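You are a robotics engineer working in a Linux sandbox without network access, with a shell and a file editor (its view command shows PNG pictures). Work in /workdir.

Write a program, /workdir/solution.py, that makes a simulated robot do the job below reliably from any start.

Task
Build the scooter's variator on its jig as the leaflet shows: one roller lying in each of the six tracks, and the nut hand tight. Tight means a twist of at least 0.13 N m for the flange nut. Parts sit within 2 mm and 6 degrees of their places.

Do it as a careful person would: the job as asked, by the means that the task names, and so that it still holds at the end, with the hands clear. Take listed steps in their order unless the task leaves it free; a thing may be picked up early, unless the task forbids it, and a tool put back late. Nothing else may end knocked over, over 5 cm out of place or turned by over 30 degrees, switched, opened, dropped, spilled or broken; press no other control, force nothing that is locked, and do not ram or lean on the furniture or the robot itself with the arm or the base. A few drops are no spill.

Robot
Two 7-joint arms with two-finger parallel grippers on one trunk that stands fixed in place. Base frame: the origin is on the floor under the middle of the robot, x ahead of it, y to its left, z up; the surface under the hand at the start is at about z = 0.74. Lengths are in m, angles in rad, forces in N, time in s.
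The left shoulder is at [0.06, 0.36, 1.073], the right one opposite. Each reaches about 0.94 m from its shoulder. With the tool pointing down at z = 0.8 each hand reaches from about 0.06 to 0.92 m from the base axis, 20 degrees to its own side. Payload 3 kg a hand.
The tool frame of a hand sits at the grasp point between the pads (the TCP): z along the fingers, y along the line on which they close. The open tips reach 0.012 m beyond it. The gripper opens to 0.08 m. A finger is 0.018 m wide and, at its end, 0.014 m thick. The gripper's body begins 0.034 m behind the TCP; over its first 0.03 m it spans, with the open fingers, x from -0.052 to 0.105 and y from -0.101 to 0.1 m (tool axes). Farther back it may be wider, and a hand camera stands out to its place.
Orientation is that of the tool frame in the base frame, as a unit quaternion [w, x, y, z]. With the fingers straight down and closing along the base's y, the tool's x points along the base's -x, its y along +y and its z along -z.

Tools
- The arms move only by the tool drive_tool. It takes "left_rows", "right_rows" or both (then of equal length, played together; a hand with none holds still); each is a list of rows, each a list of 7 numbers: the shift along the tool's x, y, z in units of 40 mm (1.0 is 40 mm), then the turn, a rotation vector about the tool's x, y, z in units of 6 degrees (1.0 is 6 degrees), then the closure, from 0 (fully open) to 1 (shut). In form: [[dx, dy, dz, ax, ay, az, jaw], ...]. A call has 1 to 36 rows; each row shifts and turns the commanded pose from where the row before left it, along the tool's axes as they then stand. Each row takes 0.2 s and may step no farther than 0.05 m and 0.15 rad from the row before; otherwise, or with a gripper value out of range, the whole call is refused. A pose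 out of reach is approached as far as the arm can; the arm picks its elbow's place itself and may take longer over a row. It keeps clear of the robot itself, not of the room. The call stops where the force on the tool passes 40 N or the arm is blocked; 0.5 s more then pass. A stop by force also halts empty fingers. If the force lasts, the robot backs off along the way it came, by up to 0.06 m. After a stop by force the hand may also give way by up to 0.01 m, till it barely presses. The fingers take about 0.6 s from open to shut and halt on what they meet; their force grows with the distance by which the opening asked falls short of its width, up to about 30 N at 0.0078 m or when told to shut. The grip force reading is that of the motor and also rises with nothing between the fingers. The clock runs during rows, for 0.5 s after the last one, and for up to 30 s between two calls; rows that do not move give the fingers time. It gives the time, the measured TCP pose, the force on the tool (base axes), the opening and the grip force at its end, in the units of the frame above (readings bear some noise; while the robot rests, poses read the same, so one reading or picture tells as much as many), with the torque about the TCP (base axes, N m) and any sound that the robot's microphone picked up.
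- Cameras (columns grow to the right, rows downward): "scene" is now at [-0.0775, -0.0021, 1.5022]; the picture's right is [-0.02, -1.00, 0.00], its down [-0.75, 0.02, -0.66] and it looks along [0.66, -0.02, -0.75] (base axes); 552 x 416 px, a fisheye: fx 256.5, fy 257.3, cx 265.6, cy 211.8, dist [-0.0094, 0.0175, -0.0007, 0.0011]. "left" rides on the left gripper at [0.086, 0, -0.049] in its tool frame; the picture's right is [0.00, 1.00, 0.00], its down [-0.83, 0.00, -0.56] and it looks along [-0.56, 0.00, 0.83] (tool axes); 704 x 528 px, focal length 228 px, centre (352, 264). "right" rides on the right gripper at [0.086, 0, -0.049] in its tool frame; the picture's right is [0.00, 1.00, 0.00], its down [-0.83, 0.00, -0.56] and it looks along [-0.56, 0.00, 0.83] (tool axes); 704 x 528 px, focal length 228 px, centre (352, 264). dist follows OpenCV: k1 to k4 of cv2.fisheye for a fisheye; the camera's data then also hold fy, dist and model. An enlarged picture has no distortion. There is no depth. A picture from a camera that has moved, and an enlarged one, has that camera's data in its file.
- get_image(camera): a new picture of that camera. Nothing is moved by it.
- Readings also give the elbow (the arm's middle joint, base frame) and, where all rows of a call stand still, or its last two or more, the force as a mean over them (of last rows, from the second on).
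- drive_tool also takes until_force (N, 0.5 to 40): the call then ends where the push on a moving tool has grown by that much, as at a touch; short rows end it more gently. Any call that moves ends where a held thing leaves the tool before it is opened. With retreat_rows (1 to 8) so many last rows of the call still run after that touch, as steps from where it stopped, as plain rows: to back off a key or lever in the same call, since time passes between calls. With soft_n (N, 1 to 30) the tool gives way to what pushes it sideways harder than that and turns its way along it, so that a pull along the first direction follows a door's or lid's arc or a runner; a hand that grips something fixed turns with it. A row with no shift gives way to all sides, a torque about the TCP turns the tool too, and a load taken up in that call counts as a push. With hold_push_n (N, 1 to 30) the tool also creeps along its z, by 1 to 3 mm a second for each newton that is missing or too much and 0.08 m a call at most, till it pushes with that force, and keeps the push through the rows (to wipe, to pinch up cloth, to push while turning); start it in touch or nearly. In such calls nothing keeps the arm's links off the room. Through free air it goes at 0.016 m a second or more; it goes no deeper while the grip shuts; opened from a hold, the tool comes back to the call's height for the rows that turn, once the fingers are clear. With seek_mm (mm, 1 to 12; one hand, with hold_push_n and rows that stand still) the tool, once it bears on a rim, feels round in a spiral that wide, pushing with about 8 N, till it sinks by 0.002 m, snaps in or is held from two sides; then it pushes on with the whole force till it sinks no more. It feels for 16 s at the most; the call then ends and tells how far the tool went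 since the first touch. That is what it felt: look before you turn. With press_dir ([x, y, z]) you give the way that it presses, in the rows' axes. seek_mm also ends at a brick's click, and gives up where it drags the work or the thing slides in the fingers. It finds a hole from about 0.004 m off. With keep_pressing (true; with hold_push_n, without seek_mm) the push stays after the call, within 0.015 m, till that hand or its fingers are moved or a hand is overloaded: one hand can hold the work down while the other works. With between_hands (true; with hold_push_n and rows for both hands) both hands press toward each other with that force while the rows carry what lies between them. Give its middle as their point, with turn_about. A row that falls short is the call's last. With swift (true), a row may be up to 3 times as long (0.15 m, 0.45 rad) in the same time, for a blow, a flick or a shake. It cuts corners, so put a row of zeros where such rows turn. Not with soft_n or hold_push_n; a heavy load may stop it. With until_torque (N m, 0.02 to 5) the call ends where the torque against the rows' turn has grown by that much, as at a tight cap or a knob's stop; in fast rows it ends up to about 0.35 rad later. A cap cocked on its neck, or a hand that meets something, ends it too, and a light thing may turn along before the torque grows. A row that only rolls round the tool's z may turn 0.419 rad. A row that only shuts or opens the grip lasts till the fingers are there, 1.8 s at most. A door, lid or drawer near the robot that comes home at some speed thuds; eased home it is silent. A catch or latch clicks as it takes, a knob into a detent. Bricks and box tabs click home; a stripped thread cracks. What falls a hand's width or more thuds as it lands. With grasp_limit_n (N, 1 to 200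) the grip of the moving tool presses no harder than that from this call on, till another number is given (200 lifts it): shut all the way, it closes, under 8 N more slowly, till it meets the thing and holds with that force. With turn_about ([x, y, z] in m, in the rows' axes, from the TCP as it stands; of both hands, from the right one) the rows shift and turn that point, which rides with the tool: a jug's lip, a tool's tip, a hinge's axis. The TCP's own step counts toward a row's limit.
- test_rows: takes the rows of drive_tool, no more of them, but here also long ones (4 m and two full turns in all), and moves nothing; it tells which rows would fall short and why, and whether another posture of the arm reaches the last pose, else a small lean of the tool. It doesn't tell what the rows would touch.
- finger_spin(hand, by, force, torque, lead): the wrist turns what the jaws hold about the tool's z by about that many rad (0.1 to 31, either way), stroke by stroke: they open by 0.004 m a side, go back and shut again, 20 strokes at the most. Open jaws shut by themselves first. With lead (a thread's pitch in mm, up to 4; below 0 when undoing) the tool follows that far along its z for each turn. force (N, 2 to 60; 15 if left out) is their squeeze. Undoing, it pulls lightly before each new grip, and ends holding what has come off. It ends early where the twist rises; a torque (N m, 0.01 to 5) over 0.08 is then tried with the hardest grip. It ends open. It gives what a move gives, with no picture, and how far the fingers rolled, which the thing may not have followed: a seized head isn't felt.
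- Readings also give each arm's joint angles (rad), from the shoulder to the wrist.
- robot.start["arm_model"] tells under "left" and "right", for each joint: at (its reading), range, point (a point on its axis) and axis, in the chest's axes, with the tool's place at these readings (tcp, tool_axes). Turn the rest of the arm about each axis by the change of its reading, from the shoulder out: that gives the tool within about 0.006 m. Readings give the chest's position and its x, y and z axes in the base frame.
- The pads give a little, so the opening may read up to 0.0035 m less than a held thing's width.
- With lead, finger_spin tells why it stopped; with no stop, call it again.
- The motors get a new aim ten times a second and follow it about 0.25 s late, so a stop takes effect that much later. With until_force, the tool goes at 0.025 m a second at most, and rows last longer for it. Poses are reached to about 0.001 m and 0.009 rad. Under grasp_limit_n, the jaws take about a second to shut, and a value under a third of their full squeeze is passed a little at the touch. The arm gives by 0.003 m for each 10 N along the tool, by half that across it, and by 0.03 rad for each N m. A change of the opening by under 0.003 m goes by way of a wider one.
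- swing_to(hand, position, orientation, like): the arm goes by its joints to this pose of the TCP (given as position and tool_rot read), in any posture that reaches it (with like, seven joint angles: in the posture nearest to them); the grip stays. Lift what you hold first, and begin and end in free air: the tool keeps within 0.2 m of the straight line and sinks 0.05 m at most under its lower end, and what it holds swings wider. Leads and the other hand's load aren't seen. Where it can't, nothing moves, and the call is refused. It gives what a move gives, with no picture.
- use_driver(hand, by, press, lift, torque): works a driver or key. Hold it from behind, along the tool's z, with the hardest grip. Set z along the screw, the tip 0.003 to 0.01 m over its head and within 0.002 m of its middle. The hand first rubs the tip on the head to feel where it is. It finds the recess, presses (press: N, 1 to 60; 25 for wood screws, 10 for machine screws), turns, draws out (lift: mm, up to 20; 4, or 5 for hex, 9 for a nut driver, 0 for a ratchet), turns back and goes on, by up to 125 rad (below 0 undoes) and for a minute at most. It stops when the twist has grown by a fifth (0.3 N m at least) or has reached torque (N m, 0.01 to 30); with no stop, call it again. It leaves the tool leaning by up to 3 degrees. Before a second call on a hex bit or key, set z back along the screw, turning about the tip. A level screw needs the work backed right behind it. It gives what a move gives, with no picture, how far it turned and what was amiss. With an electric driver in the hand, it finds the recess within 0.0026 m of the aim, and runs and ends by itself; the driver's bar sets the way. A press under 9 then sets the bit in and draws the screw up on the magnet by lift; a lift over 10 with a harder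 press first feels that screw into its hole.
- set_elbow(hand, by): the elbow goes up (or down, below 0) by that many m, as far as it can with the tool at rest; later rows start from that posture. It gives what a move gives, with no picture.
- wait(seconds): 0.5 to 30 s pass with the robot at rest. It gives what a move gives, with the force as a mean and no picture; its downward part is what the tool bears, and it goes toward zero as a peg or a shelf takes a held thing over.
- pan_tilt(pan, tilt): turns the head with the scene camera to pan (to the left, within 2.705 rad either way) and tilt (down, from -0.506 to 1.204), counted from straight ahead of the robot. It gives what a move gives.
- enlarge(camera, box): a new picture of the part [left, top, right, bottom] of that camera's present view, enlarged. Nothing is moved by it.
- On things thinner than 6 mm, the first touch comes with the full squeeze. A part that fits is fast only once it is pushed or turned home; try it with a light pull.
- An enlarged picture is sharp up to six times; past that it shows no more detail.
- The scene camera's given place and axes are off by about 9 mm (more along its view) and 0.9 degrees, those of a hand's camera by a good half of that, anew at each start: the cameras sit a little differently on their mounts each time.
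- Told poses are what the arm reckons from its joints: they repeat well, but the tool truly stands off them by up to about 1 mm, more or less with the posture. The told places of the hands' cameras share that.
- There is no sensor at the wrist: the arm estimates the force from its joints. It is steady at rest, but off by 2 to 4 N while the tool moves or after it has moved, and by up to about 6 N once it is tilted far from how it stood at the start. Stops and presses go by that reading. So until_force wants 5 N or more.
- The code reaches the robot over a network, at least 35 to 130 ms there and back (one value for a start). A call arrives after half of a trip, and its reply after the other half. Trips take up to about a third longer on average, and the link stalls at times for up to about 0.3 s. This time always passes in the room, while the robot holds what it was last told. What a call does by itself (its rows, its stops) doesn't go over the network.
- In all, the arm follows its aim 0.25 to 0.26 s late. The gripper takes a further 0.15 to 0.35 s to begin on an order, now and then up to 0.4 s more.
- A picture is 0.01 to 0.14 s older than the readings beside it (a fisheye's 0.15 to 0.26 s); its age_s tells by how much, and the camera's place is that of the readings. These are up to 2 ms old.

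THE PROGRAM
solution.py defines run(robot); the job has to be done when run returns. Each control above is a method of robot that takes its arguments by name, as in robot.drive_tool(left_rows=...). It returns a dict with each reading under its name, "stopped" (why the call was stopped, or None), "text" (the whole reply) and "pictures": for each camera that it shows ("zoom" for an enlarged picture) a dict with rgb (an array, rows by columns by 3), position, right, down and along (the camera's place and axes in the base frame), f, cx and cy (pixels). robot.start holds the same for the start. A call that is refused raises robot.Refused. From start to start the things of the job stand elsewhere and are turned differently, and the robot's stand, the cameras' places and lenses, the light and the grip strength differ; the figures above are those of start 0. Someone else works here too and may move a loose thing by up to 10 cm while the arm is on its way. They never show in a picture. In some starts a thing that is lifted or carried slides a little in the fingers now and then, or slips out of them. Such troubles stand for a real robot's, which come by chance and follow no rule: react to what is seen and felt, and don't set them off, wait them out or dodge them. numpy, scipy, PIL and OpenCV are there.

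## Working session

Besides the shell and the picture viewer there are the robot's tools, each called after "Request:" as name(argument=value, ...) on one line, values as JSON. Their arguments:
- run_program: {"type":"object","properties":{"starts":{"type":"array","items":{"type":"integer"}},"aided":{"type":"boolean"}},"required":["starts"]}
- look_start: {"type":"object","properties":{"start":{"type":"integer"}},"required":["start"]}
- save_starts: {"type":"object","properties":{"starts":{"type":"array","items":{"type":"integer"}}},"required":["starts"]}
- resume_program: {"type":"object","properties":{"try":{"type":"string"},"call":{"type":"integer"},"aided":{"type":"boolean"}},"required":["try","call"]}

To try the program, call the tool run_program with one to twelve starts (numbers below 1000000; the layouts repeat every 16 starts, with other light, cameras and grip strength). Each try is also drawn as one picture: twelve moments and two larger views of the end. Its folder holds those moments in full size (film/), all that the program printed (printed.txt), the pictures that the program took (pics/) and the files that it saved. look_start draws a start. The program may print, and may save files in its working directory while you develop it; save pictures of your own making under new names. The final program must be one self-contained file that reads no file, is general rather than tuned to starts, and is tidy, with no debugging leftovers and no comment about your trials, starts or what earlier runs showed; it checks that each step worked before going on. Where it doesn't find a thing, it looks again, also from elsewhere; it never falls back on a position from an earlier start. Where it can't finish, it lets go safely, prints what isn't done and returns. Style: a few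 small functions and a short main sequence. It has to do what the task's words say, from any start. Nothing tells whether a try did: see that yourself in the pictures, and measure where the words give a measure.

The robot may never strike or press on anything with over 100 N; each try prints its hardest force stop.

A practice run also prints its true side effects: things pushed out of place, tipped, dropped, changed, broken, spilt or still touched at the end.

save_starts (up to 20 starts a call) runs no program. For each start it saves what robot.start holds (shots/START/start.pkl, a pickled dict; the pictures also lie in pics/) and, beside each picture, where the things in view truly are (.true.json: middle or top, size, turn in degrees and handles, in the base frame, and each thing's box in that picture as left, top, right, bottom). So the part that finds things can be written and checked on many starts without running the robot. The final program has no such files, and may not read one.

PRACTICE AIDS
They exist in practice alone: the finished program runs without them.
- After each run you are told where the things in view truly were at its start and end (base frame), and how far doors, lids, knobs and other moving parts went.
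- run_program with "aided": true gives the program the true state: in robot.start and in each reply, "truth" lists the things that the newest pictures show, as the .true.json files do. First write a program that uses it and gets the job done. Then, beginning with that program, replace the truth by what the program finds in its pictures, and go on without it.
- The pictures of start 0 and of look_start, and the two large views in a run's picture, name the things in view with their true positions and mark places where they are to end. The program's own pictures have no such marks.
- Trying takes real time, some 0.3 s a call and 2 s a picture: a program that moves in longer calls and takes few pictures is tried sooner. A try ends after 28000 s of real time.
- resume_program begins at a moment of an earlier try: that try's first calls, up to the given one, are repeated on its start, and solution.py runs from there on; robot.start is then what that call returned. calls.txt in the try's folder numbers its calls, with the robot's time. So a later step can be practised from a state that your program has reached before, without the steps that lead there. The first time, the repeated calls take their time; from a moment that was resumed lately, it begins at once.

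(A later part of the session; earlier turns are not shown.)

```bash
cd /workdir && cat src/3_*.py src/4_*.py
```

```text
# -------------------------------------------------------------------- vision

class View:
    """A picture of a hand camera, with the poses of the camera and the tool."""

    def __init__(self, picture, tool, mount, gap, white):
        self.rgb, self.focal, self.white = picture["rgb"], picture["f"], white
        self.centre = np.array([picture["cx"], picture["cy"]]) - 0.5
        self.tool, self.camera, self.gap = tool, tool @ mount, gap
        self.eye = self.camera[:3, 3]
        self.levels, self.screens = {}, []  # screens: blocks that may hide what is looked for

    def pixels(self, points):
        q = (points - self.eye) @ self.camera[:3, :3]
        return q[..., :2] / np.maximum(q[..., 2:], 1) * self.focal + self.centre

    def on_level(self, pixels, z):
        """The points at height z that show at some pixels."""
        rays = (pixels - self.centre) / self.focal @ self.camera[:3, :2].T + self.camera[:3, 2]
        return self.eye + rays * (z - self.eye[2]) / np.minimum(rays[..., 2:], -1e-3)

    def scale(self, point):
        """Pixels to the mm at a point."""
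        return self.focal / ((point - self.eye) @ self.camera[:3, 2])

    def shows(self, points):
        """Which points are in the picture and not behind the hand."""
        uv = self.pixels(points)
        shown = ((uv > 2) & (uv < np.array(self.rgb.shape[1::-1]) - 3)).all(axis=-1)
        here, eye = apply(inv(self.tool), points), apply(inv(self.tool), self.eye)
        for x in (-9.5, 0, 9.5):
            part = (x - here[..., 0]) / (eye[0] - here[..., 0])
            y, z = np.moveaxis(here + (eye - here) * part[..., None], -1, 0)[1:]
            y = np.abs(y) - self.gap / 2 - np.clip(-7 - z, 0, 17) * 0.6
            shown &= ~((part > 0) & (part < 1) & ((z < -32) | ((z < 12.5) & (y > -0.3) & (y < 15.5))))
        return shown

    def colours(self, points):
        uv = self.pixels(points).astype(np.float32).reshape(-1, points.shape[-2], 2)
        found = cv2.remap(self.rgb, uv, None, cv2.INTER_LINEAR, borderMode=cv2.BORDER_REPLICATE)
        return found.reshape(points.shape).astype(np.float32)

    def patches(self, tint, size, least, region, known=(), level=TABLE + 12):
        """Yields the pixels, fullest first, where a tint fills a least share of a square this many mm wide.

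        known: bodies (sets of points) to leave out; the caller may add to them on the way."""
        colours = cv2.resize(self.rgb, None, fx=0.25, fy=0.25, interpolation=cv2.INTER_AREA)
        red, green, blue = np.moveaxis(np.log((colours + 1.0) / self.white), -1, 0)
        pixels = np.moveaxis(np.indices(red.shape)[::-1], 0, -1) * 4 + 1.5
        mask = np.hypot((red - blue - tint[0]) / tint[2], (green - (red + blue) / 2 - tint[1]) / tint[3]) < 1
        mask = np.float32(mask & region(self.on_level(pixels, level)))
        width = int(size * self.scale(self.on_level(pixels.mean(axis=(0, 1)), level - 12)) / 8) * 2 + 1
        for _ in range(12):
            for points in known:
                if self.shows(points).any():
                    cv2.fillConvexPoly(mask, cv2.convexHull(np.int32(self.pixels(points) / 4)), 0)
            fill = cv2.blur(mask, (width, width), borderType=cv2.BORDER_CONSTANT)
            _, most, _, (u, v) = cv2.minMaxLoc(cv2.GaussianBlur(fill, (0, 0), width / 6))
            if most < least:
                return
            yield pixels[v, u]
            cv2.circle(mask, (u, v), width * 3 // 4, 0, -1)

    def level(self, shrink):
        """The picture's slopes at 1 / shrink of its size, their noise, and a map of its
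        edges as complex numbers: strength up to 1, and twice the normal's angle."""
        if shrink not in self.levels:
            image = cv2.GaussianBlur(np.sqrt(self.rgb.astype(np.float32) + 4), (0, 0), 0.45 * shrink + 0.5)
            image = cv2.warpAffine(image, np.eye(2, 3) / shrink, (round(image.shape[1] / shrink),
                                                                 round(image.shape[0] / shrink)),
                                   borderMode=cv2.BORDER_REPLICATE)
            gx, gy = (cv2.Scharr(image, -1, *order) / 32 for order in ((1, 0), (0, 1)))
            double = ((gx + 1j * gy) ** 2).sum(axis=2)
            size = np.sqrt(np.abs(double)).astype(np.float32) + 1e-6
            noise = 2.5 * np.median(size) + 0.02
            crest = (size / cv2.dilate(size, np.ones((3, 3)))) ** 2
            edges = double / (size ** 2 + (1.5 * noise) ** 2) * crest
            self.levels[shrink] = gx, gy, noise, edges.astype(np.complex64)
        return self.levels[shrink]

    def outline(self, shape, T):
        """The visible edge points of a posed shape, their pixels and their normals there."""
        points, directions = shape.edges(apply(inv(T), self.eye))
        world = apply(T, points)
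        shown = self.shows(world)
        if self.screens:
            sight = world[:, None] + unit(self.eye - world)[:, None] * np.arange(1.5, 60, 2)[:, None]
            shown &= np.min([block.distance(sight) for block in self.screens], axis=(0, 2)) > 0
        uv = self.pixels(world[shown])
        along = unit(self.pixels(apply(T, points[shown] + 0.1 * directions[shown])) - uv)
        return points[shown], uv, along[:, ::-1] * (1, -1)

    def crossings(self, uv, normals, shrink, span):
        """Offsets and strengths of the edges that cross the normals near the pixels."""
        gx, gy, noise, _ = self.level(shrink)
        steps = np.arange(-span - 1, span + 2)
        at = (uv[:, None] / shrink + normals[:, None] * steps[:, None]).astype(np.float32)
        gx, gy = (cv2.remap(g, at, None, cv2.INTER_LINEAR) for g in (gx, gy))
        nx, ny = normals.T[:, :, None, None]
        across, aside = norm(gx * nx + gy * ny, axis=2), norm(gx * ny - gy * nx, axis=2)[:, 1:-1]
        before, here, after = across[:, :-2], across[:, 1:-1], across[:, 2:]
        peak = (here > before) & (here >= after)
        offsets = steps[1:-1] + peak * (after - before) / (4 * here - 2 * before - 2 * after + 1e-9 + ~peak)
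        size = np.maximum(here - 1.5 * aside, 0) ** 2
        return offsets * shrink, peak * size / (size + noise ** 2)


def grain_in(view, shape, T):
    """How far the picture may be shrunk for a search of this shape."""
    return max(1.0, round(2 * view.scale(T[:3, 3]) * shape.grain) / 2)


def search(view, shape, guesses, reach):
    """Slides each guessed pose over the picture by up to reach; gives (score, pose), best first."""
    shrink = grain_in(view, shape, guesses[0])
    span = int(reach * view.scale(guesses[0][:3, 3]) / shrink) + 1
    edges = np.pad(view.level(shrink)[3], span + 1)
    slides = np.mgrid[-span:span + 1, -span:span + 1].reshape(2, -1)
    found = []
    for T in guesses:
        _, uv, normals = view.outline(shape, T)
        if len(uv) < 12:
            continue
        u, v = np.round(uv / shrink).astype(int).T + span + 1
        met = edges.take((v * edges.shape[1] + u)[:, None] + slides[1] * edges.shape[1] + slides[0])
        scores = ((normals @ (1, -1j)).astype(np.complex64) ** 2 @ met).real / len(uv)
        middle = apply(T, shape.middle)
        moved = view.on_level(view.pixels(middle) + slides[:, scores.argmax()] * shrink, middle[2])
        found.append((scores.max(), shift(moved - middle) @ T))
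    return sorted(found, key=lambda item: -item[0])


def refine(view, shape, T, slack, axes=np.eye(4)):
    """Fits a shape's edges to the picture's; gives (share of edges met, pose).

    slack: how far it is likely to shift along and turn about the given axes."""
    middle = placed(axes, apply(T, shape.middle))
    start = inv(middle) @ T
    slack = np.maximum(np.array(slack, float), 1e-4)
    x, coarse = np.zeros(6), grain_in(view, shape, T)

    def posed(change):
        return middle @ shift(change[:3]) @ turn(change[3:]) @ start

    for shrink in (coarse, max(1.0, round(coarse) / 2), max(1.0, round(coarse / 2) / 2)):
        points, uv, normals = view.outline(shape, posed(x))
        if len(uv) < 12:
            return 0.0, T
        slopes = np.stack([((view.pixels(apply(posed(x + 0.01 * e), points)) - uv) * normals).sum(1) * 100
                           for e in np.eye(6)], axis=1)
        offsets, strengths = view.crossings(uv, normals, shrink, 6)
        step = np.zeros(6)
        for width in np.geomspace(2.2, 0.7, 8) * shrink:
            votes = strengths * np.exp(-0.5 * ((offsets - (slopes @ step)[:, None]) / width) ** 2)
            total = votes.sum(axis=1) + 1e-9
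            weighted = slopes.T * total / (total + 0.3) / (3 * width) ** 2
            step = np.linalg.solve(weighted @ slopes + np.diag(slack ** -2),
                                   weighted @ ((votes * offsets).sum(axis=1) / total) - x / slack ** 2)
        x = x + step
    misses = (offsets - (slopes @ step)[:, None]) / shrink
    return (strengths * np.exp(-0.5 * misses ** 2)).max(axis=1).mean(), posed(x)


def locate(view, shape, guesses, reach, slack, keep=3):
    """The best fit (score, pose) of a shape near some guessed poses."""
    fits = [refine(view, shape, T, slack) for _, T in search(view, shape, guesses, reach)[:keep]]
    return max(fits, key=lambda fit: fit[0], default=(0.0, guesses[0]))


LENS = np.array([[0, -0.8271, -0.5621, 86], [1, 0, 0, 0], [0, -0.5621, 0.8271, -49], [0, 0, 0, 1]])


def fit_mount(views, seen, jig):
    """The camera's pose on the hand, and the jig's, under which all views of the jig agree.

    seen: the jig's pose as fitted in each view. Also gives each view's error."""
    marks = np.vstack([rectangle(-63, 63, 78, 16)[:4], circle(45, 38.7, corners=4)[:4], [Z * 105] * 2])
    local = [apply(inv(view.camera) @ T, marks) for view, T in zip(views, seen)]

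    def unpack(x):
        return LENS @ shift(x[:3]) @ turn(x[3:6]), jig @ shift(x[6:9]) @ turn(Z * x[9])

    def errors(x):
        mount, T = unpack(x)
        misses = []
        for view, true in zip(views, local):
            q = apply(inv(view.tool @ mount) @ T, marks)
            misses.append((q[:, :2] / q[:, 2:] - true[:, :2] / true[:, 2:]) * true[:, 2:])
        return np.ravel(misses)

    x = least_squares(errors, np.zeros(10), loss="soft_l1", f_scale=0.3).x
    return *unpack(x), np.sqrt((errors(x).reshape(len(views), -1) ** 2).mean(axis=1))


# --------------------------------------------------------------------- hands

OPENING = 7.0  # how much wider than a part the jaws stand around it

# Points on a finger, from its shut to its open place, and on the rest of the hand.
FINGER = np.vstack([[(side * x, y, z) for x, z in ((9, -7), (9, -2), (9, 3), (9, 7.5), (7.7, 10.7), (4.5, 12))
                     for side in (-1, 1) for y in np.linspace(0, 14 + OPENING / 2, 6)],
                    lattice([0], np.linspace(0, 14 + OPENING / 2, 6), [12]),
                    lattice((-10, 0, 10), (0, 8, 16, 23), [-15]), lattice((-10, 0, 10), (0, 10, 20, 29), [-24])])
BODY = np.vstack([lattice((-14, -5, 5, 14), range(-100, 101, 10), [-31]),
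                  lattice((-24, 24), range(-102, 103, 17), [-43]), lattice((-33, 33), range(-102, 103, 34), (-65, -95)),
                  lattice((-54, -43, -32), (-21, -7, 7, 21), [-42]), lattice([-56], (-21, 0, 21), (-58, -75)),
                  lattice((45, 58), (-20, 0, 20), [-55]), lattice((70, 82), range(-26, 27, 13), [-41]),
                  lattice((95, 107), range(-26, 27, 13), [-47]), lattice([115], (-26, 0, 26), [-75])]
                 + [circle(68, z, corners=8)[:-1] for z in (-125, -190, -255)])


def hand_points(gap):
    finger = FINGER + Y * gap / 2
    return np.vstack([finger, finger * (1, -1, 1), BODY])


def attitude(yaw, tip=0.0):
    """The tool pointing down, turned by yaw and tipped about its closing line (camera up)."""
    return turn(Z * yaw) @ turn(Y * (180 + tip))


def taut(heights):
    """The heights of a string pulled tight over some heights."""
    string = heights.copy()
    for a, b in itertools.combinations(range(len(heights)), 2):
        string[a:b + 1] = np.maximum(string[a:b + 1], np.linspace(heights[a], heights[b], b - a + 1))
    return string


class Hand:
    """One arm with its gripper and camera."""

    def __init__(self, robot, side):
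        self.robot, self.side = robot, side
        self.sign = 1 if side == "left" else -1
        self.shoulder = np.array([60, 360 * self.sign, 1073])
        self.home = shift((400, 480 * self.sign, 1000)) @ attitude(0)
        self.reading, self.jaw = robot.start, 0.0
        self.mount, self.offset, self.white = LENS, np.zeros(3), np.ones(3)
        self.aim, self.load = self.pose, None  # load: the part that it holds, in the tool's frame

    def call(self, control, **arguments):
        try:
            return control(**arguments)
        except self.robot.Refused as refusal:
            raise Mishap(f"the robot refused a call: {refusal}") from refusal

    def read(self, name):
        return self.reading[f"{self.side}_{name}"]

    @property
    def pose(self):
        T = shift(np.array(self.read("position")) * 1000 + self.offset)
        T[:3, :3] = Rotation.from_quat(np.roll(self.read("tool_rot"), -1)).as_matrix()
        return T

    @property
    def gap(self):
        return self.read("width") * 1000

    def posture(self, T):
        """Shoulder to wrist distance, and the three wrist angles, with the elbow up."""
        z = T[..., :3, 2]
        forearm = flange = T[..., :3, 3] - 207 * z - self.shoulder
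        for _ in range(4):
            out = unit(forearm - z * dot(forearm, z)[..., None])
            wrist = flange - 88 * out
            length = norm(wrist, axis=-1)
            bend = 0.21 + np.arccos(np.minimum((length ** 2 + 392.8 ** 2 - 326.6 ** 2) / (785.6 * length), 1))
            hinge = unit(np.cross(Z, wrist))
            forearm = unit(wrist * np.cos(bend)[..., None] + np.cross(hinge, wrist) * np.sin(bend)[..., None])
        roll = -self.sign * np.degrees(np.arctan2(dot(T[..., :3, 1], out), -dot(T[..., :3, 0], out)))
        return length, angle_between(hinge, np.cross(out, z)), angle_between(forearm, z), wrap(roll + 45) - 45

    def strain(self, T):
        """How awkward poses are: 0 is easy, and 1 is the limit of the arm."""
        length, twist, bend, roll = self.posture(T)
        parts = [(length - 660) / 54, (360 - length) / 80, (twist - 25) / 95, (30 - bend) / 25,
                 (np.abs(roll + 45) - 115) / 40]
        return norm(np.maximum(parts, 0), 4, axis=0)

    def split(self, T):
        """An orientation as a lean from straight down and a yaw within the wrist's range."""
        lean = swing(-Z, T[:3, 2])
        yaw = bearing(-(inv(lean) @ T)[:3, 0])
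        nominal = bearing(T[:3, 3] - self.shoulder) + self.sign * self.posture(T)[3]
        return turn_vector(lean), nominal + wrap(yaw - nominal)

    def path(self, start, end, step):
        """Poses from start to end, eased at both ends, that keep the wrist in its range."""
        (lean, yaw), (lean_end, yaw_end) = self.split(start), self.split(end)
        way = end[:3, 3] - start[:3, 3]
        ease = 0.7 if step > 10 else 0.0
        rows = max(norm(way) / step, np.hypot(norm(lean_end - lean), yaw_end - yaw) / 8)
        parts = np.linspace(0, 1, int(rows * (1 + 0.57 * ease)) + 2)[1:]
        return [shift(start[:3, 3] + way * s) @ turn(lean + (lean_end - lean) * s)
                @ attitude(yaw + (yaw_end - yaw) * s)
                for s in (1 - ease) * parts + ease * parts ** 2 * (3 - 2 * parts)]

    def rows(self, poses, stride):
        """The robot's rows for some poses, cut up where they would be too long."""
        rows = []
        for a, b in zip([self.aim] + poses, poses):
            way, rotation = (inv(a) @ b)[:3, 3], turn_vector(inv(a) @ b)
            count = int(max(norm(way) / 49, norm(rotation) / 8.5) / stride) + 1
            rows += [[*(apply(turn(-rotation * k / count), way) / count / 40).tolist(),
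                      *(rotation / count / 6).tolist(), self.jaw] for k in range(count)]
        return rows

    def play(self, poses, trust=0.0, **options):
        """Drives through the poses; gives the reason for a stop, if any.

        trust: the share by which the robot takes its next start from where the tool came to rest."""
        rows = self.rows(poses, 3 if options.get("swift") else 1)
        for k in range(0, len(rows), 36):
            self.reading = self.call(self.robot.drive_tool, **{f"{self.side}_rows": rows[k:k + 36]}, **options)
            if self.load and self.gap < 5:
                name, self.load = self.load.shape.name, None
                raise Mishap(f"the {name} has slipped out of the fingers")
            if self.reading["stopped"]:
                self.aim = self.pose
                return self.reading["stopped"]
        miss = inv(poses[-1]) @ self.pose
        if norm(miss[:3, 3]) > 6:
            self.aim = self.pose
            return "out of reach"
        self.aim = poses[-1] @ shift(trust * miss[:3, 3]) @ turn(trust * turn_vector(miss))
        return None

    def follow(self, poses):
        """Drives through free air."""
        stop = self.play(poses + poses[-1:], 0.3)
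        if stop:
            raise Mishap(f"the {self.side} hand was stopped: {stop}")

    def move(self, goal, step=45.0):
        self.follow(self.path(self.aim, goal, step))

    def feel(self, goal, step=4.0, force=8.0):
        """Goes down slowly till it touches something; gives the height that is left."""
        self.play(self.path(self.aim, goal, step), until_force=force)
        return self.pose[2, 3] - goal[2, 3]

    def travel(self, goal, blocks, land=True):
        """Goes to a pose, or else to just over it, as low as the blocks on the way allow."""
        poses = np.array([self.aim] + self.path(self.aim, goal, 45))
        points = hand_points(max(self.gap, 80 * (1 - self.jaw)))
        points = apply(poses, np.vstack([points, self.load.corners]) if self.load else points)
        floor = np.full(points.shape[:2], TABLE + 58)
        for block in blocks:
            if block.summit > TABLE + 45:
                near = block.distance(points * (1, 1, 0) + Z * block.frame[2, 3]) < 28
                floor[near] = np.maximum(floor[near], block.summit + 15)
        lifts = taut(np.maximum(floor - points[..., 2], 0).max(axis=1))
        route = [raised(T, lift) for T, lift in zip(poses, lifts)]
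        self.follow(self.path(self.aim, route[0], 25) + route[1:] + (self.path(route[-1], goal, 25) if land else []))

    def set_gap(self, gap, move=True):
        self.jaw = float(np.clip(1 - gap / 80, 0, 1))
        if move:
            self.play([self.aim])

    def viewing(self, eye, attitudes):
        """An easy pose, in one of some attitudes, that brings the camera as near to a point as may be."""
        back = unit((self.shoulder - eye) * (1, 1, 0))
        poses = np.array([placed(T, eye + back * pull - (T @ self.mount)[:3, 3])
                          for pull in range(0, 300, 10) for T in attitudes])
        return poses[np.maximum(self.strain(poses), 0.8).argmin()]

    def facing(self, point, distance, yaw, tip=0.0):
        """The same for a camera that faces a point from a distance."""
        return self.viewing(point - distance * (attitude(yaw, tip) @ self.mount)[:3, 2], [attitude(yaw, tip)])

    def look(self, point, radius):
        """An enlarged view of what lies within a radius of a point."""
        q = apply(inv(self.pose @ self.mount), np.vstack([circle(radius, 0), circle(0, radius / 2)]) + point)
        uv = np.clip(q[:, :2] / np.maximum(q[:, 2:], 1) * 228 + (352, 264), 0, (704, 528))
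        half = np.array([352, 264]) * max(1 / 6, *np.ptp(uv, axis=0) / (704, 528))
        middle = np.clip((uv.min(axis=0) + uv.max(axis=0)) / 2, half, (704, 528) - half)
        frame = [*(middle - half).tolist(), *(middle + half).tolist()]
        picture = self.call(self.robot.enlarge, camera=self.side, box=frame)["pictures"]["zoom"]
        lens = np.eye(4)
        lens[:3, :3] = Rotation.from_matrix(np.stack([picture[k] for k in ("right", "down", "along")], 1)).as_matrix()
        return View(picture, placed(lens @ inv(LENS), self.pose[:3, 3]), self.mount, self.gap, self.white)
```

```bash
cd /workdir && cat src/5_*.py src/6_*.py
```

```text
# ----------------------------------------------------------------- the bench

TABLE_TOP = box(0, 2000, -2000, 2000, TABLE)
# In the jig's frame: its white label, the room that the work takes, and what stands behind it.
LABEL = strokes([rectangle(-68, -60, 47, 14.2)], 1)[0]
WORK = np.vstack([circle(47, 36), circle(47, 78), circle(8, 108)])
FURNITURE = [box(36, 450, -585, -214, 90), box(175, 450, -220, 240, 260), box(50, 450, 200, 390, 35),
             box(68, 450, 440, 700, 45)]
# The pegs and rails on the right and the left board, and how high parts lie on their pegs.
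PEGS = {-1: [box(x - 5, x + 5, y - 9, y + 9, 17) for x in (0, 60) for y in (-80, 0, 80)]
        + [Block(19, 3, frame=shift((-60, y, 0))) for y in (-80, 0, 80)],
        1: [Block(26, 7, frame=shift((-60, y, 0))) for y in (-95, -30, 35, 100)]
        + [Block(26, 10, frame=shift((38, y, 0))) for y in (-65, 70)]}
STANDS = {SHIM: 10, WASHER: 10, PLATE: 11.5}

# The leaflet's steps, with the number of parts.
ORDER = {SHIM: 1, SLEEVE: 1, SHEAVE: 1, ROLLER: 6, PLATE: 1, BUSH: 3, WASHER: 1, NUT: 1}
# Heights over the table at which the parts on the shaft sit (the nut before it is turned), and are let go.
SEATS = {SHIM: 47, SLEEVE: 49, SHEAVE: 49.2, PLATE: 76.4, WASHER: 89.2, NUT: 99}
RELEASES = {SHIM: 72, SLEEVE: 56, SHEAVE: 52, PLATE: 78, WASHER: 95, NUT: 98}
SHAFT_TIP, NUT_SEAT = 104.5, 92
# The seats on the sheave. A roller's x points outward and its y up.
ON_SHEAVE = {ROLLER: [turn(Z * a) @ shift((21.4, 0, 17.8)) @ turn(X * 90) @ shift(-ROLLER.middle) for a in TRACKS],
             BUSH: [shift(pin + Z * 24.8) for pin in PINS]}
SHEAVE_YAW = 62  # a pin toward the label, once the nut has dragged it round a little


class Part:
    """A shape at a pose, and how well it fitted a picture there."""

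    def __init__(self, shape, pose, score=1.0):
        self.shape, self.pose, self.score = shape, pose, score
        self.middle, self.corners = apply(pose, shape.middle), apply(pose, shape.corners)
        self.blocks = [block.moved(pose) for block in shape.blocks]
        self.hull = self.middle + 1.15 * (apply(pose, shape.points) - self.middle)

    def overlaps(self, other):
        return norm((self.middle - other.middle)[:2]) < max(self.shape.radius, other.shape.radius) + 3


def on_its_side(T):
    """A lying part's pose, rolled so that its y is level, as the jaws will roll it."""
    roll = -np.degrees(np.arctan2(T[2, 1], -T[2, 0]))
    return T @ turn(Z * roll) if abs(T[2, 2]) < 0.5 else T


class Bench:
    """What is known of the table: the jig and what is built on it, the boards and the loose parts."""

    def __init__(self, hands):
        self.hands, self.jig, self.furniture = hands, None, []
        self.boards, self.sightings, self.built = {}, [], []
        self.last_place = np.zeros(3)
        self.setbacks, self.patience, self.chance = 0, 30, np.random.default_rng(0)

    def whim(self, count):
        """Random costs that grow with each setback, so that what failed isn't tried the same way again."""
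        return self.chance.random(count) * min(self.setbacks, 4)

    def fitted(self, shape):
        return [part for part in self.built if part.shape is shape]

    def move_built(self, part, T):
        """Corrects the pose of a built part; what lies on the sheave goes round with it."""
        change = T @ inv(part.pose)
        self.built = [Part(other.shape, change @ other.pose, other.score)
                      if other is part or (other.shape in (ROLLER, PLATE, BUSH) and part.shape is SHEAVE) else other
                      for other in self.built]

    @staticmethod
    def settled(shape, T):
        """A part that was let go just over the table, as it will come to rest."""
        spot = apply(T, shape.middle) * (1, 1, 0) + Z * (TABLE - 0.5)
        upright = abs(T[2, 2]) > 0.5
        return Part(shape, shape.resting(spot, 0 if upright else 90, bearing(T[:3, 0 if upright else 2])), 0.99)

    def missing(self, shape):
        """How many parts of a shape are still to be built in."""
        return ORDER[shape] - len(self.fitted(shape))

    def on_shaft(self, height, yaw):
        return shift(apply(self.jig, Z * height)) @ turn(Z * yaw)

    def on_work(self, points):
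        return norm((points - self.jig[:3, 3])[..., :2], axis=-1) < 43

    def is_free(self, shape, seat):
        return not any(Part(shape, seat).overlaps(part) for part in self.fitted(shape))

    def free_seats(self, shape):
        """The poses in which parts of a shape are still to sit."""
        if shape in ON_SHEAVE:
            seats = [self.fitted(SHEAVE)[0].pose @ seat for seat in ON_SHEAVE[shape]]
        elif shape is PLATE:
            seats = [self.on_shaft(SEATS[shape], bearing(self.fitted(SHEAVE)[0].pose[:3, 0]))]
        else:
            seats = [self.on_shaft(SEATS[shape], bearing(self.jig[:3, 0]) + SHEAVE_YAW)]
        return [seat for seat in seats if self.is_free(shape, seat)]

    def screened(self, view, shape):
        """A view of the work, set up to leave out what its other parts hide of a shape."""
        view.screens = self.furniture[len(FURNITURE) + 1:] + [
            block for part in self.built if part.shape is not shape for block in part.blocks]
        return view

    @property
    def loose(self):
        """The loose parts: the best sightings, one for each place and no more of a shape than there are."""
        parts = []
        for part in sorted(self.sightings, key=lambda part: -part.score):
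            if (sum(other.shape is part.shape for other in parts) < self.missing(part.shape)
                    and not any(part.overlaps(other) for other in parts)):
                parts.append(part)
        return parts

    def set_jig(self, jig):
        self.jig = jig
        self.furniture = [block.moved(jig) for block in FURNITURE + JIG.blocks]

    def blocks(self, but=None):
        """All obstacles, but for one part."""
        parts = self.loose + self.built + list(self.boards.values())
        parts = [part for part in parts if part is not but]
        return ([TABLE_TOP] + self.furniture + [block for part in parts for block in part.blocks]
                + [peg.moved(board.pose) for side, board in self.boards.items() for peg in PEGS[side]])

    def open_ground(self, points):
        """Which points lie over the table's top, clear of the furniture and of the jig's bright spots."""
        x, y, _ = np.moveaxis(apply(inv(self.jig), points), -1, 0)
        clear = [block.distance(points) > 0 for block in self.furniture[:len(FURNITURE)]]
        return np.all(clear + [np.abs(x + 22) < 208, np.abs(y) < 610,
                               np.hypot(np.abs(x) - 63, np.abs(y) - 78) > 9,
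                               (np.abs(x + 63) > 9) | (np.abs(y) > 53)], axis=0)

    def supports(self, shape, view, pixel, height):
        """The points on which a part can rest if it shows at a pixel and its middle is so high."""
        slabs = [board.blocks[0] for board in self.boards.values()] + [JIG.blocks[0].moved(self.jig)]
        found = []
        for slab, lift in [(None, 0)] + [(slab, slab.top + stand) for slab in slabs
                                         for stand in {0, STANDS.get(shape, 0)}]:
            point = view.on_level(pixel, TABLE + lift + height) * (1, 1, 0) + Z * (TABLE + 6)
            if slab.distance(point) < 4 if slab else all(other.distance(point) > -2 for other in slabs):
                found.append(point + Z * (lift - 6))
        return found

    def recognise(self, view, pixel, shape, reach):
        """The part of a shape, at rest in any way, that best fits the picture near a pixel."""
        sag = 6 if shape.period == 120 else 0.7
        fits = [(0.0, np.eye(4))]
        for rests in shape.rests:
            tilt = sag if abs(rests[0][2, 2]) > 0.5 else 5
            for point in self.supports(shape, view, pixel, apply(rests[0], shape.middle)[2]):
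                fits.append(locate(view, shape, [shift(point) @ T for T in rests], reach, (5, 5, sag, tilt, tilt, 10)))
        score, T = max(fits, key=lambda fit: fit[0])
        return Part(shape, on_its_side(T), score)

    def find_board(self, view, side):
        for pixel in itertools.islice(view.patches(WOOD, 200, 0.5, self.open_ground), 1):
            point = view.on_level(pixel, TABLE + 12) - Z * 12
            guesses = [shift(point + X * x) @ T for T in BOARD.rests[0] for x in (-20, 20)]
            score, T = locate(view, BOARD, guesses, 45, (9, 9, 0.3, 0.1, 0.1, 3))
            if score > 0.5:
                self.boards[side] = Part(BOARD, T @ turn(Z * 180 * (T[0, 0] < 0)), score)

    def find_parts(self, view):
        """Takes note of the loose parts in a picture."""
        known = [apply(self.jig, WORK)] + [part.hull for part in self.loose if part.score > 0.7]
        for shapes in ([SHEAVE], [PLATE], [ROLLER], [BUSH, NUT, SLEEVE, SHIM, WASHER]):
            size, least, reach = (70, 0.3, 22) if shapes[0].period == 120 else (15, 0.15, 9)
            shapes = [shape for shape in shapes if self.missing(shape)]
            for pixel in view.patches(shapes[0].tint, size, least, self.open_ground, known) if shapes else ():
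                parts = [self.recognise(view, pixel, shape, reach) for shape in shapes]
                parts = [part for part in parts if part.score > (0.3 if part.shape is ROLLER else 0.42)]
                known += [part.hull for part in sorted(parts, key=lambda part: part.score)[-1:]]
                self.sightings += [part for part in parts if self.open_ground(part.middle * (1, 1, 0) + Z * 750)
                                   and view.shows(part.middle + circle(14, 0)).all()]

    def refit(self, view):
        """Corrects the poses of the sheave and the plate by a picture of the work."""
        for shape in (SHEAVE, PLATE):
            for part in self.fitted(shape):
                score, T = locate(self.screened(view, shape), shape, [part.pose @ turn(Z * a) for a in (0, -4, 4, -8, 8)],
                                  1, (0.5, 0.5, 0.3, 0.3, 0.3, 5))
                if score > 0.45:
                    self.move_built(part, T)

    def check_seat(self, view, shape, seat):
        """Takes note of the part that sits in a seat, or is caught above it."""
        lifts = [0] if shape is ROLLER else np.arange(0, TABLE + SHAFT_TIP + 2 - seat[2, 3], 2.5)
        guesses = [raised(T, lift) for T in spun(seat, shape.period, 6) for lift in lifts]
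        score, T = locate(self.screened(view, shape), shape, guesses, 1, (0.5, 0.5, 1.5, 2, 2, 5), keep=5)
        part = Part(shape, T, score)
        off = part.middle - apply(seat, shape.middle)
        if score > 0.45 and norm(off[:2]) < 2.5:
            if off[2] < (3 if shape in (BUSH, NUT, ROLLER) else 2):
                self.built.append(part)
            else:
                self.sightings.append(Part(shape, T))

    def find_stray(self, view, shape):
        """Takes note of a small part that lies on the work, out of its place."""
        top = TABLE + (78.5 if self.fitted(PLATE) else 66)
        known, fits = [part.hull for part in self.fitted(shape)], [(0.0, None)]
        for pixel in view.patches(shape.tint, 15, 0.3, self.on_work, known, top + 7):
            spot = view.on_level(pixel, top + 7) - Z * 7
            guesses = [shape.resting(spot, tilt, yaw) for tilt in (0, 30, 60, 90, 180) for yaw in range(0, 360, 20)]
            fits.append(locate(self.screened(view, shape), shape, guesses, 8, (3, 3, 2, 15, 15, 15), keep=6))
        score, T = max(fits, key=lambda fit: fit[0])
        if score > (0.3 if shape is ROLLER else 0.6):
            self.sightings.append(Part(shape, T))

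    def forget(self, point, radius, axes=(1, 1, 0)):
        self.sightings = [part for part in self.sightings if norm((part.middle - point) * axes) > radius]


# ------------------------------------------------------------------ planning

class Grip(NamedTuple):
    """A way to hold a part: the tool's pose in the part's frame."""
    tool: np.ndarray
    width: float
    cost: float


class Plan(NamedTuple):
    """A way to take a part from its pose (start) to another (goal), which may be a stop on the table."""
    cost: float
    hand: Hand
    part: Part
    grip: Grip
    start: np.ndarray
    goal: np.ndarray = None
    stopover: bool = False


def clearance(tools, width, blocks):
    """How close the hand comes to some blocks at each of some poses, up to 8."""
    body = hand_points(width)
    x, y, z = np.moveaxis(tools[:, :3, :3] @ body.T + tools[:, :3, 3:], 1, 0).reshape(3, -1).astype(np.float32)
    owners, room = np.repeat(np.arange(len(tools)), len(body)), np.full(len(tools), 8.0)
    for block in sorted(blocks, key=lambda block: -block.summit):
        low = z < block.summit + 8
        if low.mean() < 0.7 if len(z) else False:
            x, y, z, owners, low = x[low], y[low], z[low], owners[low], low[low]
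        reach = np.abs(block.frame[:2, :3]) @ (*np.add(block.half, block.radius), block.top) + 8
        near = low & (np.abs(x - float(block.frame[0, 3])) < reach[0]) & (np.abs(y - float(block.frame[1, 3])) < reach[1])
        np.minimum.at(room, owners[near], block.distance(np.stack([x[near], y[near], z[near]], axis=1)))
    return room


def tightness(room):
    return np.where(room > 0.05, 4 * np.exp(-np.abs(room) / 1.5), np.inf)


def side_grips(shape, width, span, heights, spins=(0,), most=180):
    """Grips across a part's axis, within a span of its height, with the tool tipped by up to most."""
    line = np.outer(np.linspace(*span, 12), Z)
    grips = []
    for tip, height, x in itertools.product(TIPS[np.abs(TIPS) <= most], heights, (-4.5, -2, 0, 2, 4.5)):
        tool = shift(Z * height) @ attitude(spins[0], tip) @ shift((-x, 0, -7.5))
        u, _, w = apply(inv(tool), line).T
        depths = np.minimum(4.5 - np.hypot(np.maximum(np.abs(u) - 4.5, 0), np.maximum(w - 7.5, 0)), w + 7)
        hold = min(1, np.clip(depths / 2.5, 0, 1).mean() * max(1, (span[1] - span[0]) / 8))
        for T in [turn(Z * (spin - spins[0])) @ tool for spin in spins] if hold > 0.25 else ():
            own = tightness(clearance(T[None], width + 0.3, shape.blocks[1:]))[0]
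            grips += [Grip(T, width, 1.5 / hold - 1.5 + own + abs(u.mean()) / 10)] * int(own < np.inf)
    return grips


TIPS = np.array([0, 180] + [sign * tip for sign in (1, -1)
                            for tip in (10, 20, 30, 38, 45, 60, 75, 90, 105, 120, 135, 150, 165)])
GRIPS = {
    SHIM: side_grips(SHIM, 27, (0.4, 1.6), (-0.5, 4.7), most=45),
    WASHER: side_grips(WASHER, 22, (0.4, 2.1), (1, 4.7), most=45),
    SLEEVE: side_grips(SLEEVE, 20, (0.5, 27.5), (19, 24), most=90),
    SHEAVE: side_grips(SHEAVE, 27, (17.8, 25.5), [23.7], (0, 60), 45),
    PLATE: side_grips(PLATE, 25.6, (2, 12.3), [9.5], range(0, 120, 15), 45),
    BUSH: side_grips(BUSH, 15.5, (5.5, 14.6), (7, 10, 12, 14, 16.5)),
    NUT: side_grips(NUT, 19, (1.6, 14), (9, 12, 15), most=90) + side_grips(NUT, 23, (0.3, 1.6), (1, 5)),
    PIN: side_grips(PIN, 5.8, (29, 37.7), [34.5], most=45),
    ROLLER: side_grips(ROLLER, 16, (0.8, 12.2), (6.5, 9), most=90)
    + [Grip(shift(ROLLER.middle) @ turn(X * 90) @ shift((-side * x, 0, -z)), 13, cost) for side in (-1, 1)
       for x, z, cost in ((2, 12, 0), (4.5, 14, 0.3), (7, 13, 0.3), (7, 14.5, 0.5), (2, 16.5, 3), (9.5, 11, 1))],
}
PINCHES = [Grip(attitude(yaw, tip) @ turn(X * roll) @ shift((-x, 0, -z)), 0, cost + abs(roll) / 10)
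           for yaw in range(0, 360, 15) for tip in (0, 15, -15, 30, -30, 45) for roll in (0, 15, -15)
           for x, z, cost in ((0, 9, 6), (4.5, 9, 6.5), (-4.5, 9, 6.5), (0, 12, 7.5), (6.5, 11.5, 8), (-6.5, 11.5, 8),
                              (0, 14, 11), (7, 13.5, 12), (-7, 13.5, 12))]


def hold_costs(hand, tools, width, blocks):
    """How hard it is for a hand to stand at some poses; infinite where it can't."""
    lean = angle_between(tools[..., :3, 2], -Z)
    costs = np.where(lean < 62, (lean / 25) ** 2 + 6 * np.maximum(-tools[..., 2, 0], 0), np.inf)
    strain, roll = hand.strain(tools[costs < np.inf]), hand.posture(tools[costs < np.inf])[3]
    costs[costs < np.inf] += np.where(strain < 0.88, 4 * strain ** 2 + ((roll + 10) / 200) ** 2, np.inf)
    costs[costs < np.inf] += tightness(clearance(tools[costs < np.inf], width, blocks))
    return costs


def best_holds(hand, shape, grips, places, blocks):
    """For each grip (all of one width), the least cost of it at one of some places (cost, pose), and that pose."""
    poses = (np.array([pose for _, pose in places])[:, None] @ shape.likenesses).reshape(-1, 4, 4)
    costs = hold_costs(hand, poses[:, None] @ np.array([grip.tool for grip in grips]), grips[0].width, blocks)
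    costs += np.repeat([cost for cost, _ in places], len(shape.likenesses))[:, None]
    return costs.min(axis=0), poses[costs.argmin(axis=0)]


def cheapest(plans):
    return min((plan for plan in plans if plan and plan.cost < np.inf), key=lambda plan: plan.cost, default=None)


def pick_plans(bench, hands, part):
    """The ways to take hold of a part, grouped by hand and width; their goals are left open."""
    groups = []
    for hand in hands:
        for _, grips in itertools.groupby(GRIPS[part.shape], lambda grip: grip.width):
            grips = list(grips)
            costs, starts = best_holds(hand, part.shape, grips, [(0, part.pose)], bench.blocks(part))
            costs += bench.whim(len(costs)) + 20 * max(0.5 - part.score, 0)
            groups.append([Plan(cost + grip.cost, hand, part, grip, start)
                           for cost, grip, start in zip(costs, grips, starts) if cost < np.inf])
    return [group for group in groups if group]


def pinch_plans(bench, hands, part):
    """The same for a rough pinch, heedless of how it lies, that gets a small part out of a corner."""
    tools = shift(part.middle) @ np.array([pinch.tool for pinch in PINCHES])
    width, groups = 2 * part.shape.radius + 1, []
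    for hand in hands if part.shape in (ROLLER, BUSH, NUT) else ():
        costs = hold_costs(hand, tools, width, bench.blocks(part))
        costs += [pinch.cost for pinch in PINCHES] + bench.whim(len(costs))
        groups.append([Plan(costs[k], hand, part, Grip(inv(part.pose) @ tools[k], width, 0), part.pose)
                       for k in np.argsort(costs)[:8] if costs[k] < np.inf])
    return [group for group in groups if group]


def complete(bench, groups, goals):
    """The best of some ways to hold a part by which it can be brought to one of some goals."""
    plans = []
    for group in groups:
        hand, part = group[0].hand, group[0].part
        costs, ends = best_holds(hand, part.shape, [plan.grip for plan in group], goals, bench.blocks(part))
        plans += [plan._replace(cost=plan.cost + cost, goal=end) for plan, cost, end in zip(group, costs, ends)]
    return cheapest(plans)


def free_spot(bench, part):
    """A roomy place on the table that both hands reach well."""
    spots = apply(bench.jig, lattice(range(-200, 41, 15), range(-450, 451, 15), [5]))
    room = np.min([block.distance(spots) for block in bench.blocks(part) if block is not TABLE_TOP], axis=0)
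    room = np.minimum(room, spots[:, 0] - bench.jig[0, 3] + 245) - part.shape.radius
    tools = np.array([shift(spot) @ attitude(0) for spot in spots])
    costs = sum(hand.strain(tools) for hand in bench.hands) + norm(spots - bench.jig[:3, 3], axis=1) / 300
    return spots[(costs - np.minimum(room, 45) / 10 + bench.whim(len(spots)) / 4).argmin()] * (1, 1, 0) + Z * TABLE


def plan_stopover(bench, groups, goals):
    """A way to set a part down so that it can then be brought to a goal, or at least lies better."""
    part = groups[0][0].part
    shape, spot, plans = part.shape, free_spot(bench, part), []
    for tilt in [0] * (shape is not ROLLER) + [90] * (len(shape.rests) > 1):
        for yaw in range(0, 360, 30) if tilt else range(0, max(shape.period, 1), 15):
            rest = shape.resting(spot, tilt, yaw)
            askew = ([shape.resting(spot, tilt + more, yaw) for more in (-18, 18)] if tilt else
                     [shape.resting(spot, 15, a) for a in range(0, 360, 45)])
            plan = complete(bench, groups, [(3, rest)] + [(5, T) for T in askew if len(shape.rests) > 1])
            if plan and not any(other.cost < plan.cost + 2 for other in plans):
                onward = complete(bench, pick_plans(bench, bench.hands, Part(shape, rest)), goals)
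                plans.append(plan._replace(cost=plan.cost + (onward.cost if onward else 25), stopover=True))
        if plans and cheapest(plans).cost < 18:
            break
    return cheapest(plans)


def releases(shape, seat):
    """The places (cost, pose) at which a part may be let go over its seat."""
    if shape is ROLLER:
        return [(0.6 * (up - 6), seat @ shift((out, up, 0)))
                for out, up in ((1, 6.2), (1, 7.2), (1, 8.2), (1, 9.7), (1, 11.5), (2, 14), (3, 18), (3.5, 24.5))]
    if shape is BUSH:
        return [(0, seat)]
    goal = raised(seat, RELEASES[shape] - SEATS[shape])
    others = spun(goal, shape.period, 15) if shape is not PLATE else []
    return [(0, goal)] + [(1.5 * (shape is SHEAVE), T) for T in others[1:]]


def choose(bench, parts, goals):
    """The best way to bring one of some parts to one of some goals, or nearer to it."""
    holds = [pick_plans(bench, bench.hands, part) for part in parts]
    plans = [complete(bench, groups, goals) for groups in holds]
    for part, groups in zip(parts, holds):
        if not any(plan and plan.cost < 12 for plan in plans):
            groups = groups + pinch_plans(bench, bench.hands, part)
            plans += [plan_stopover(bench, groups, goals)] if groups else []
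    return cheapest(plans)
```

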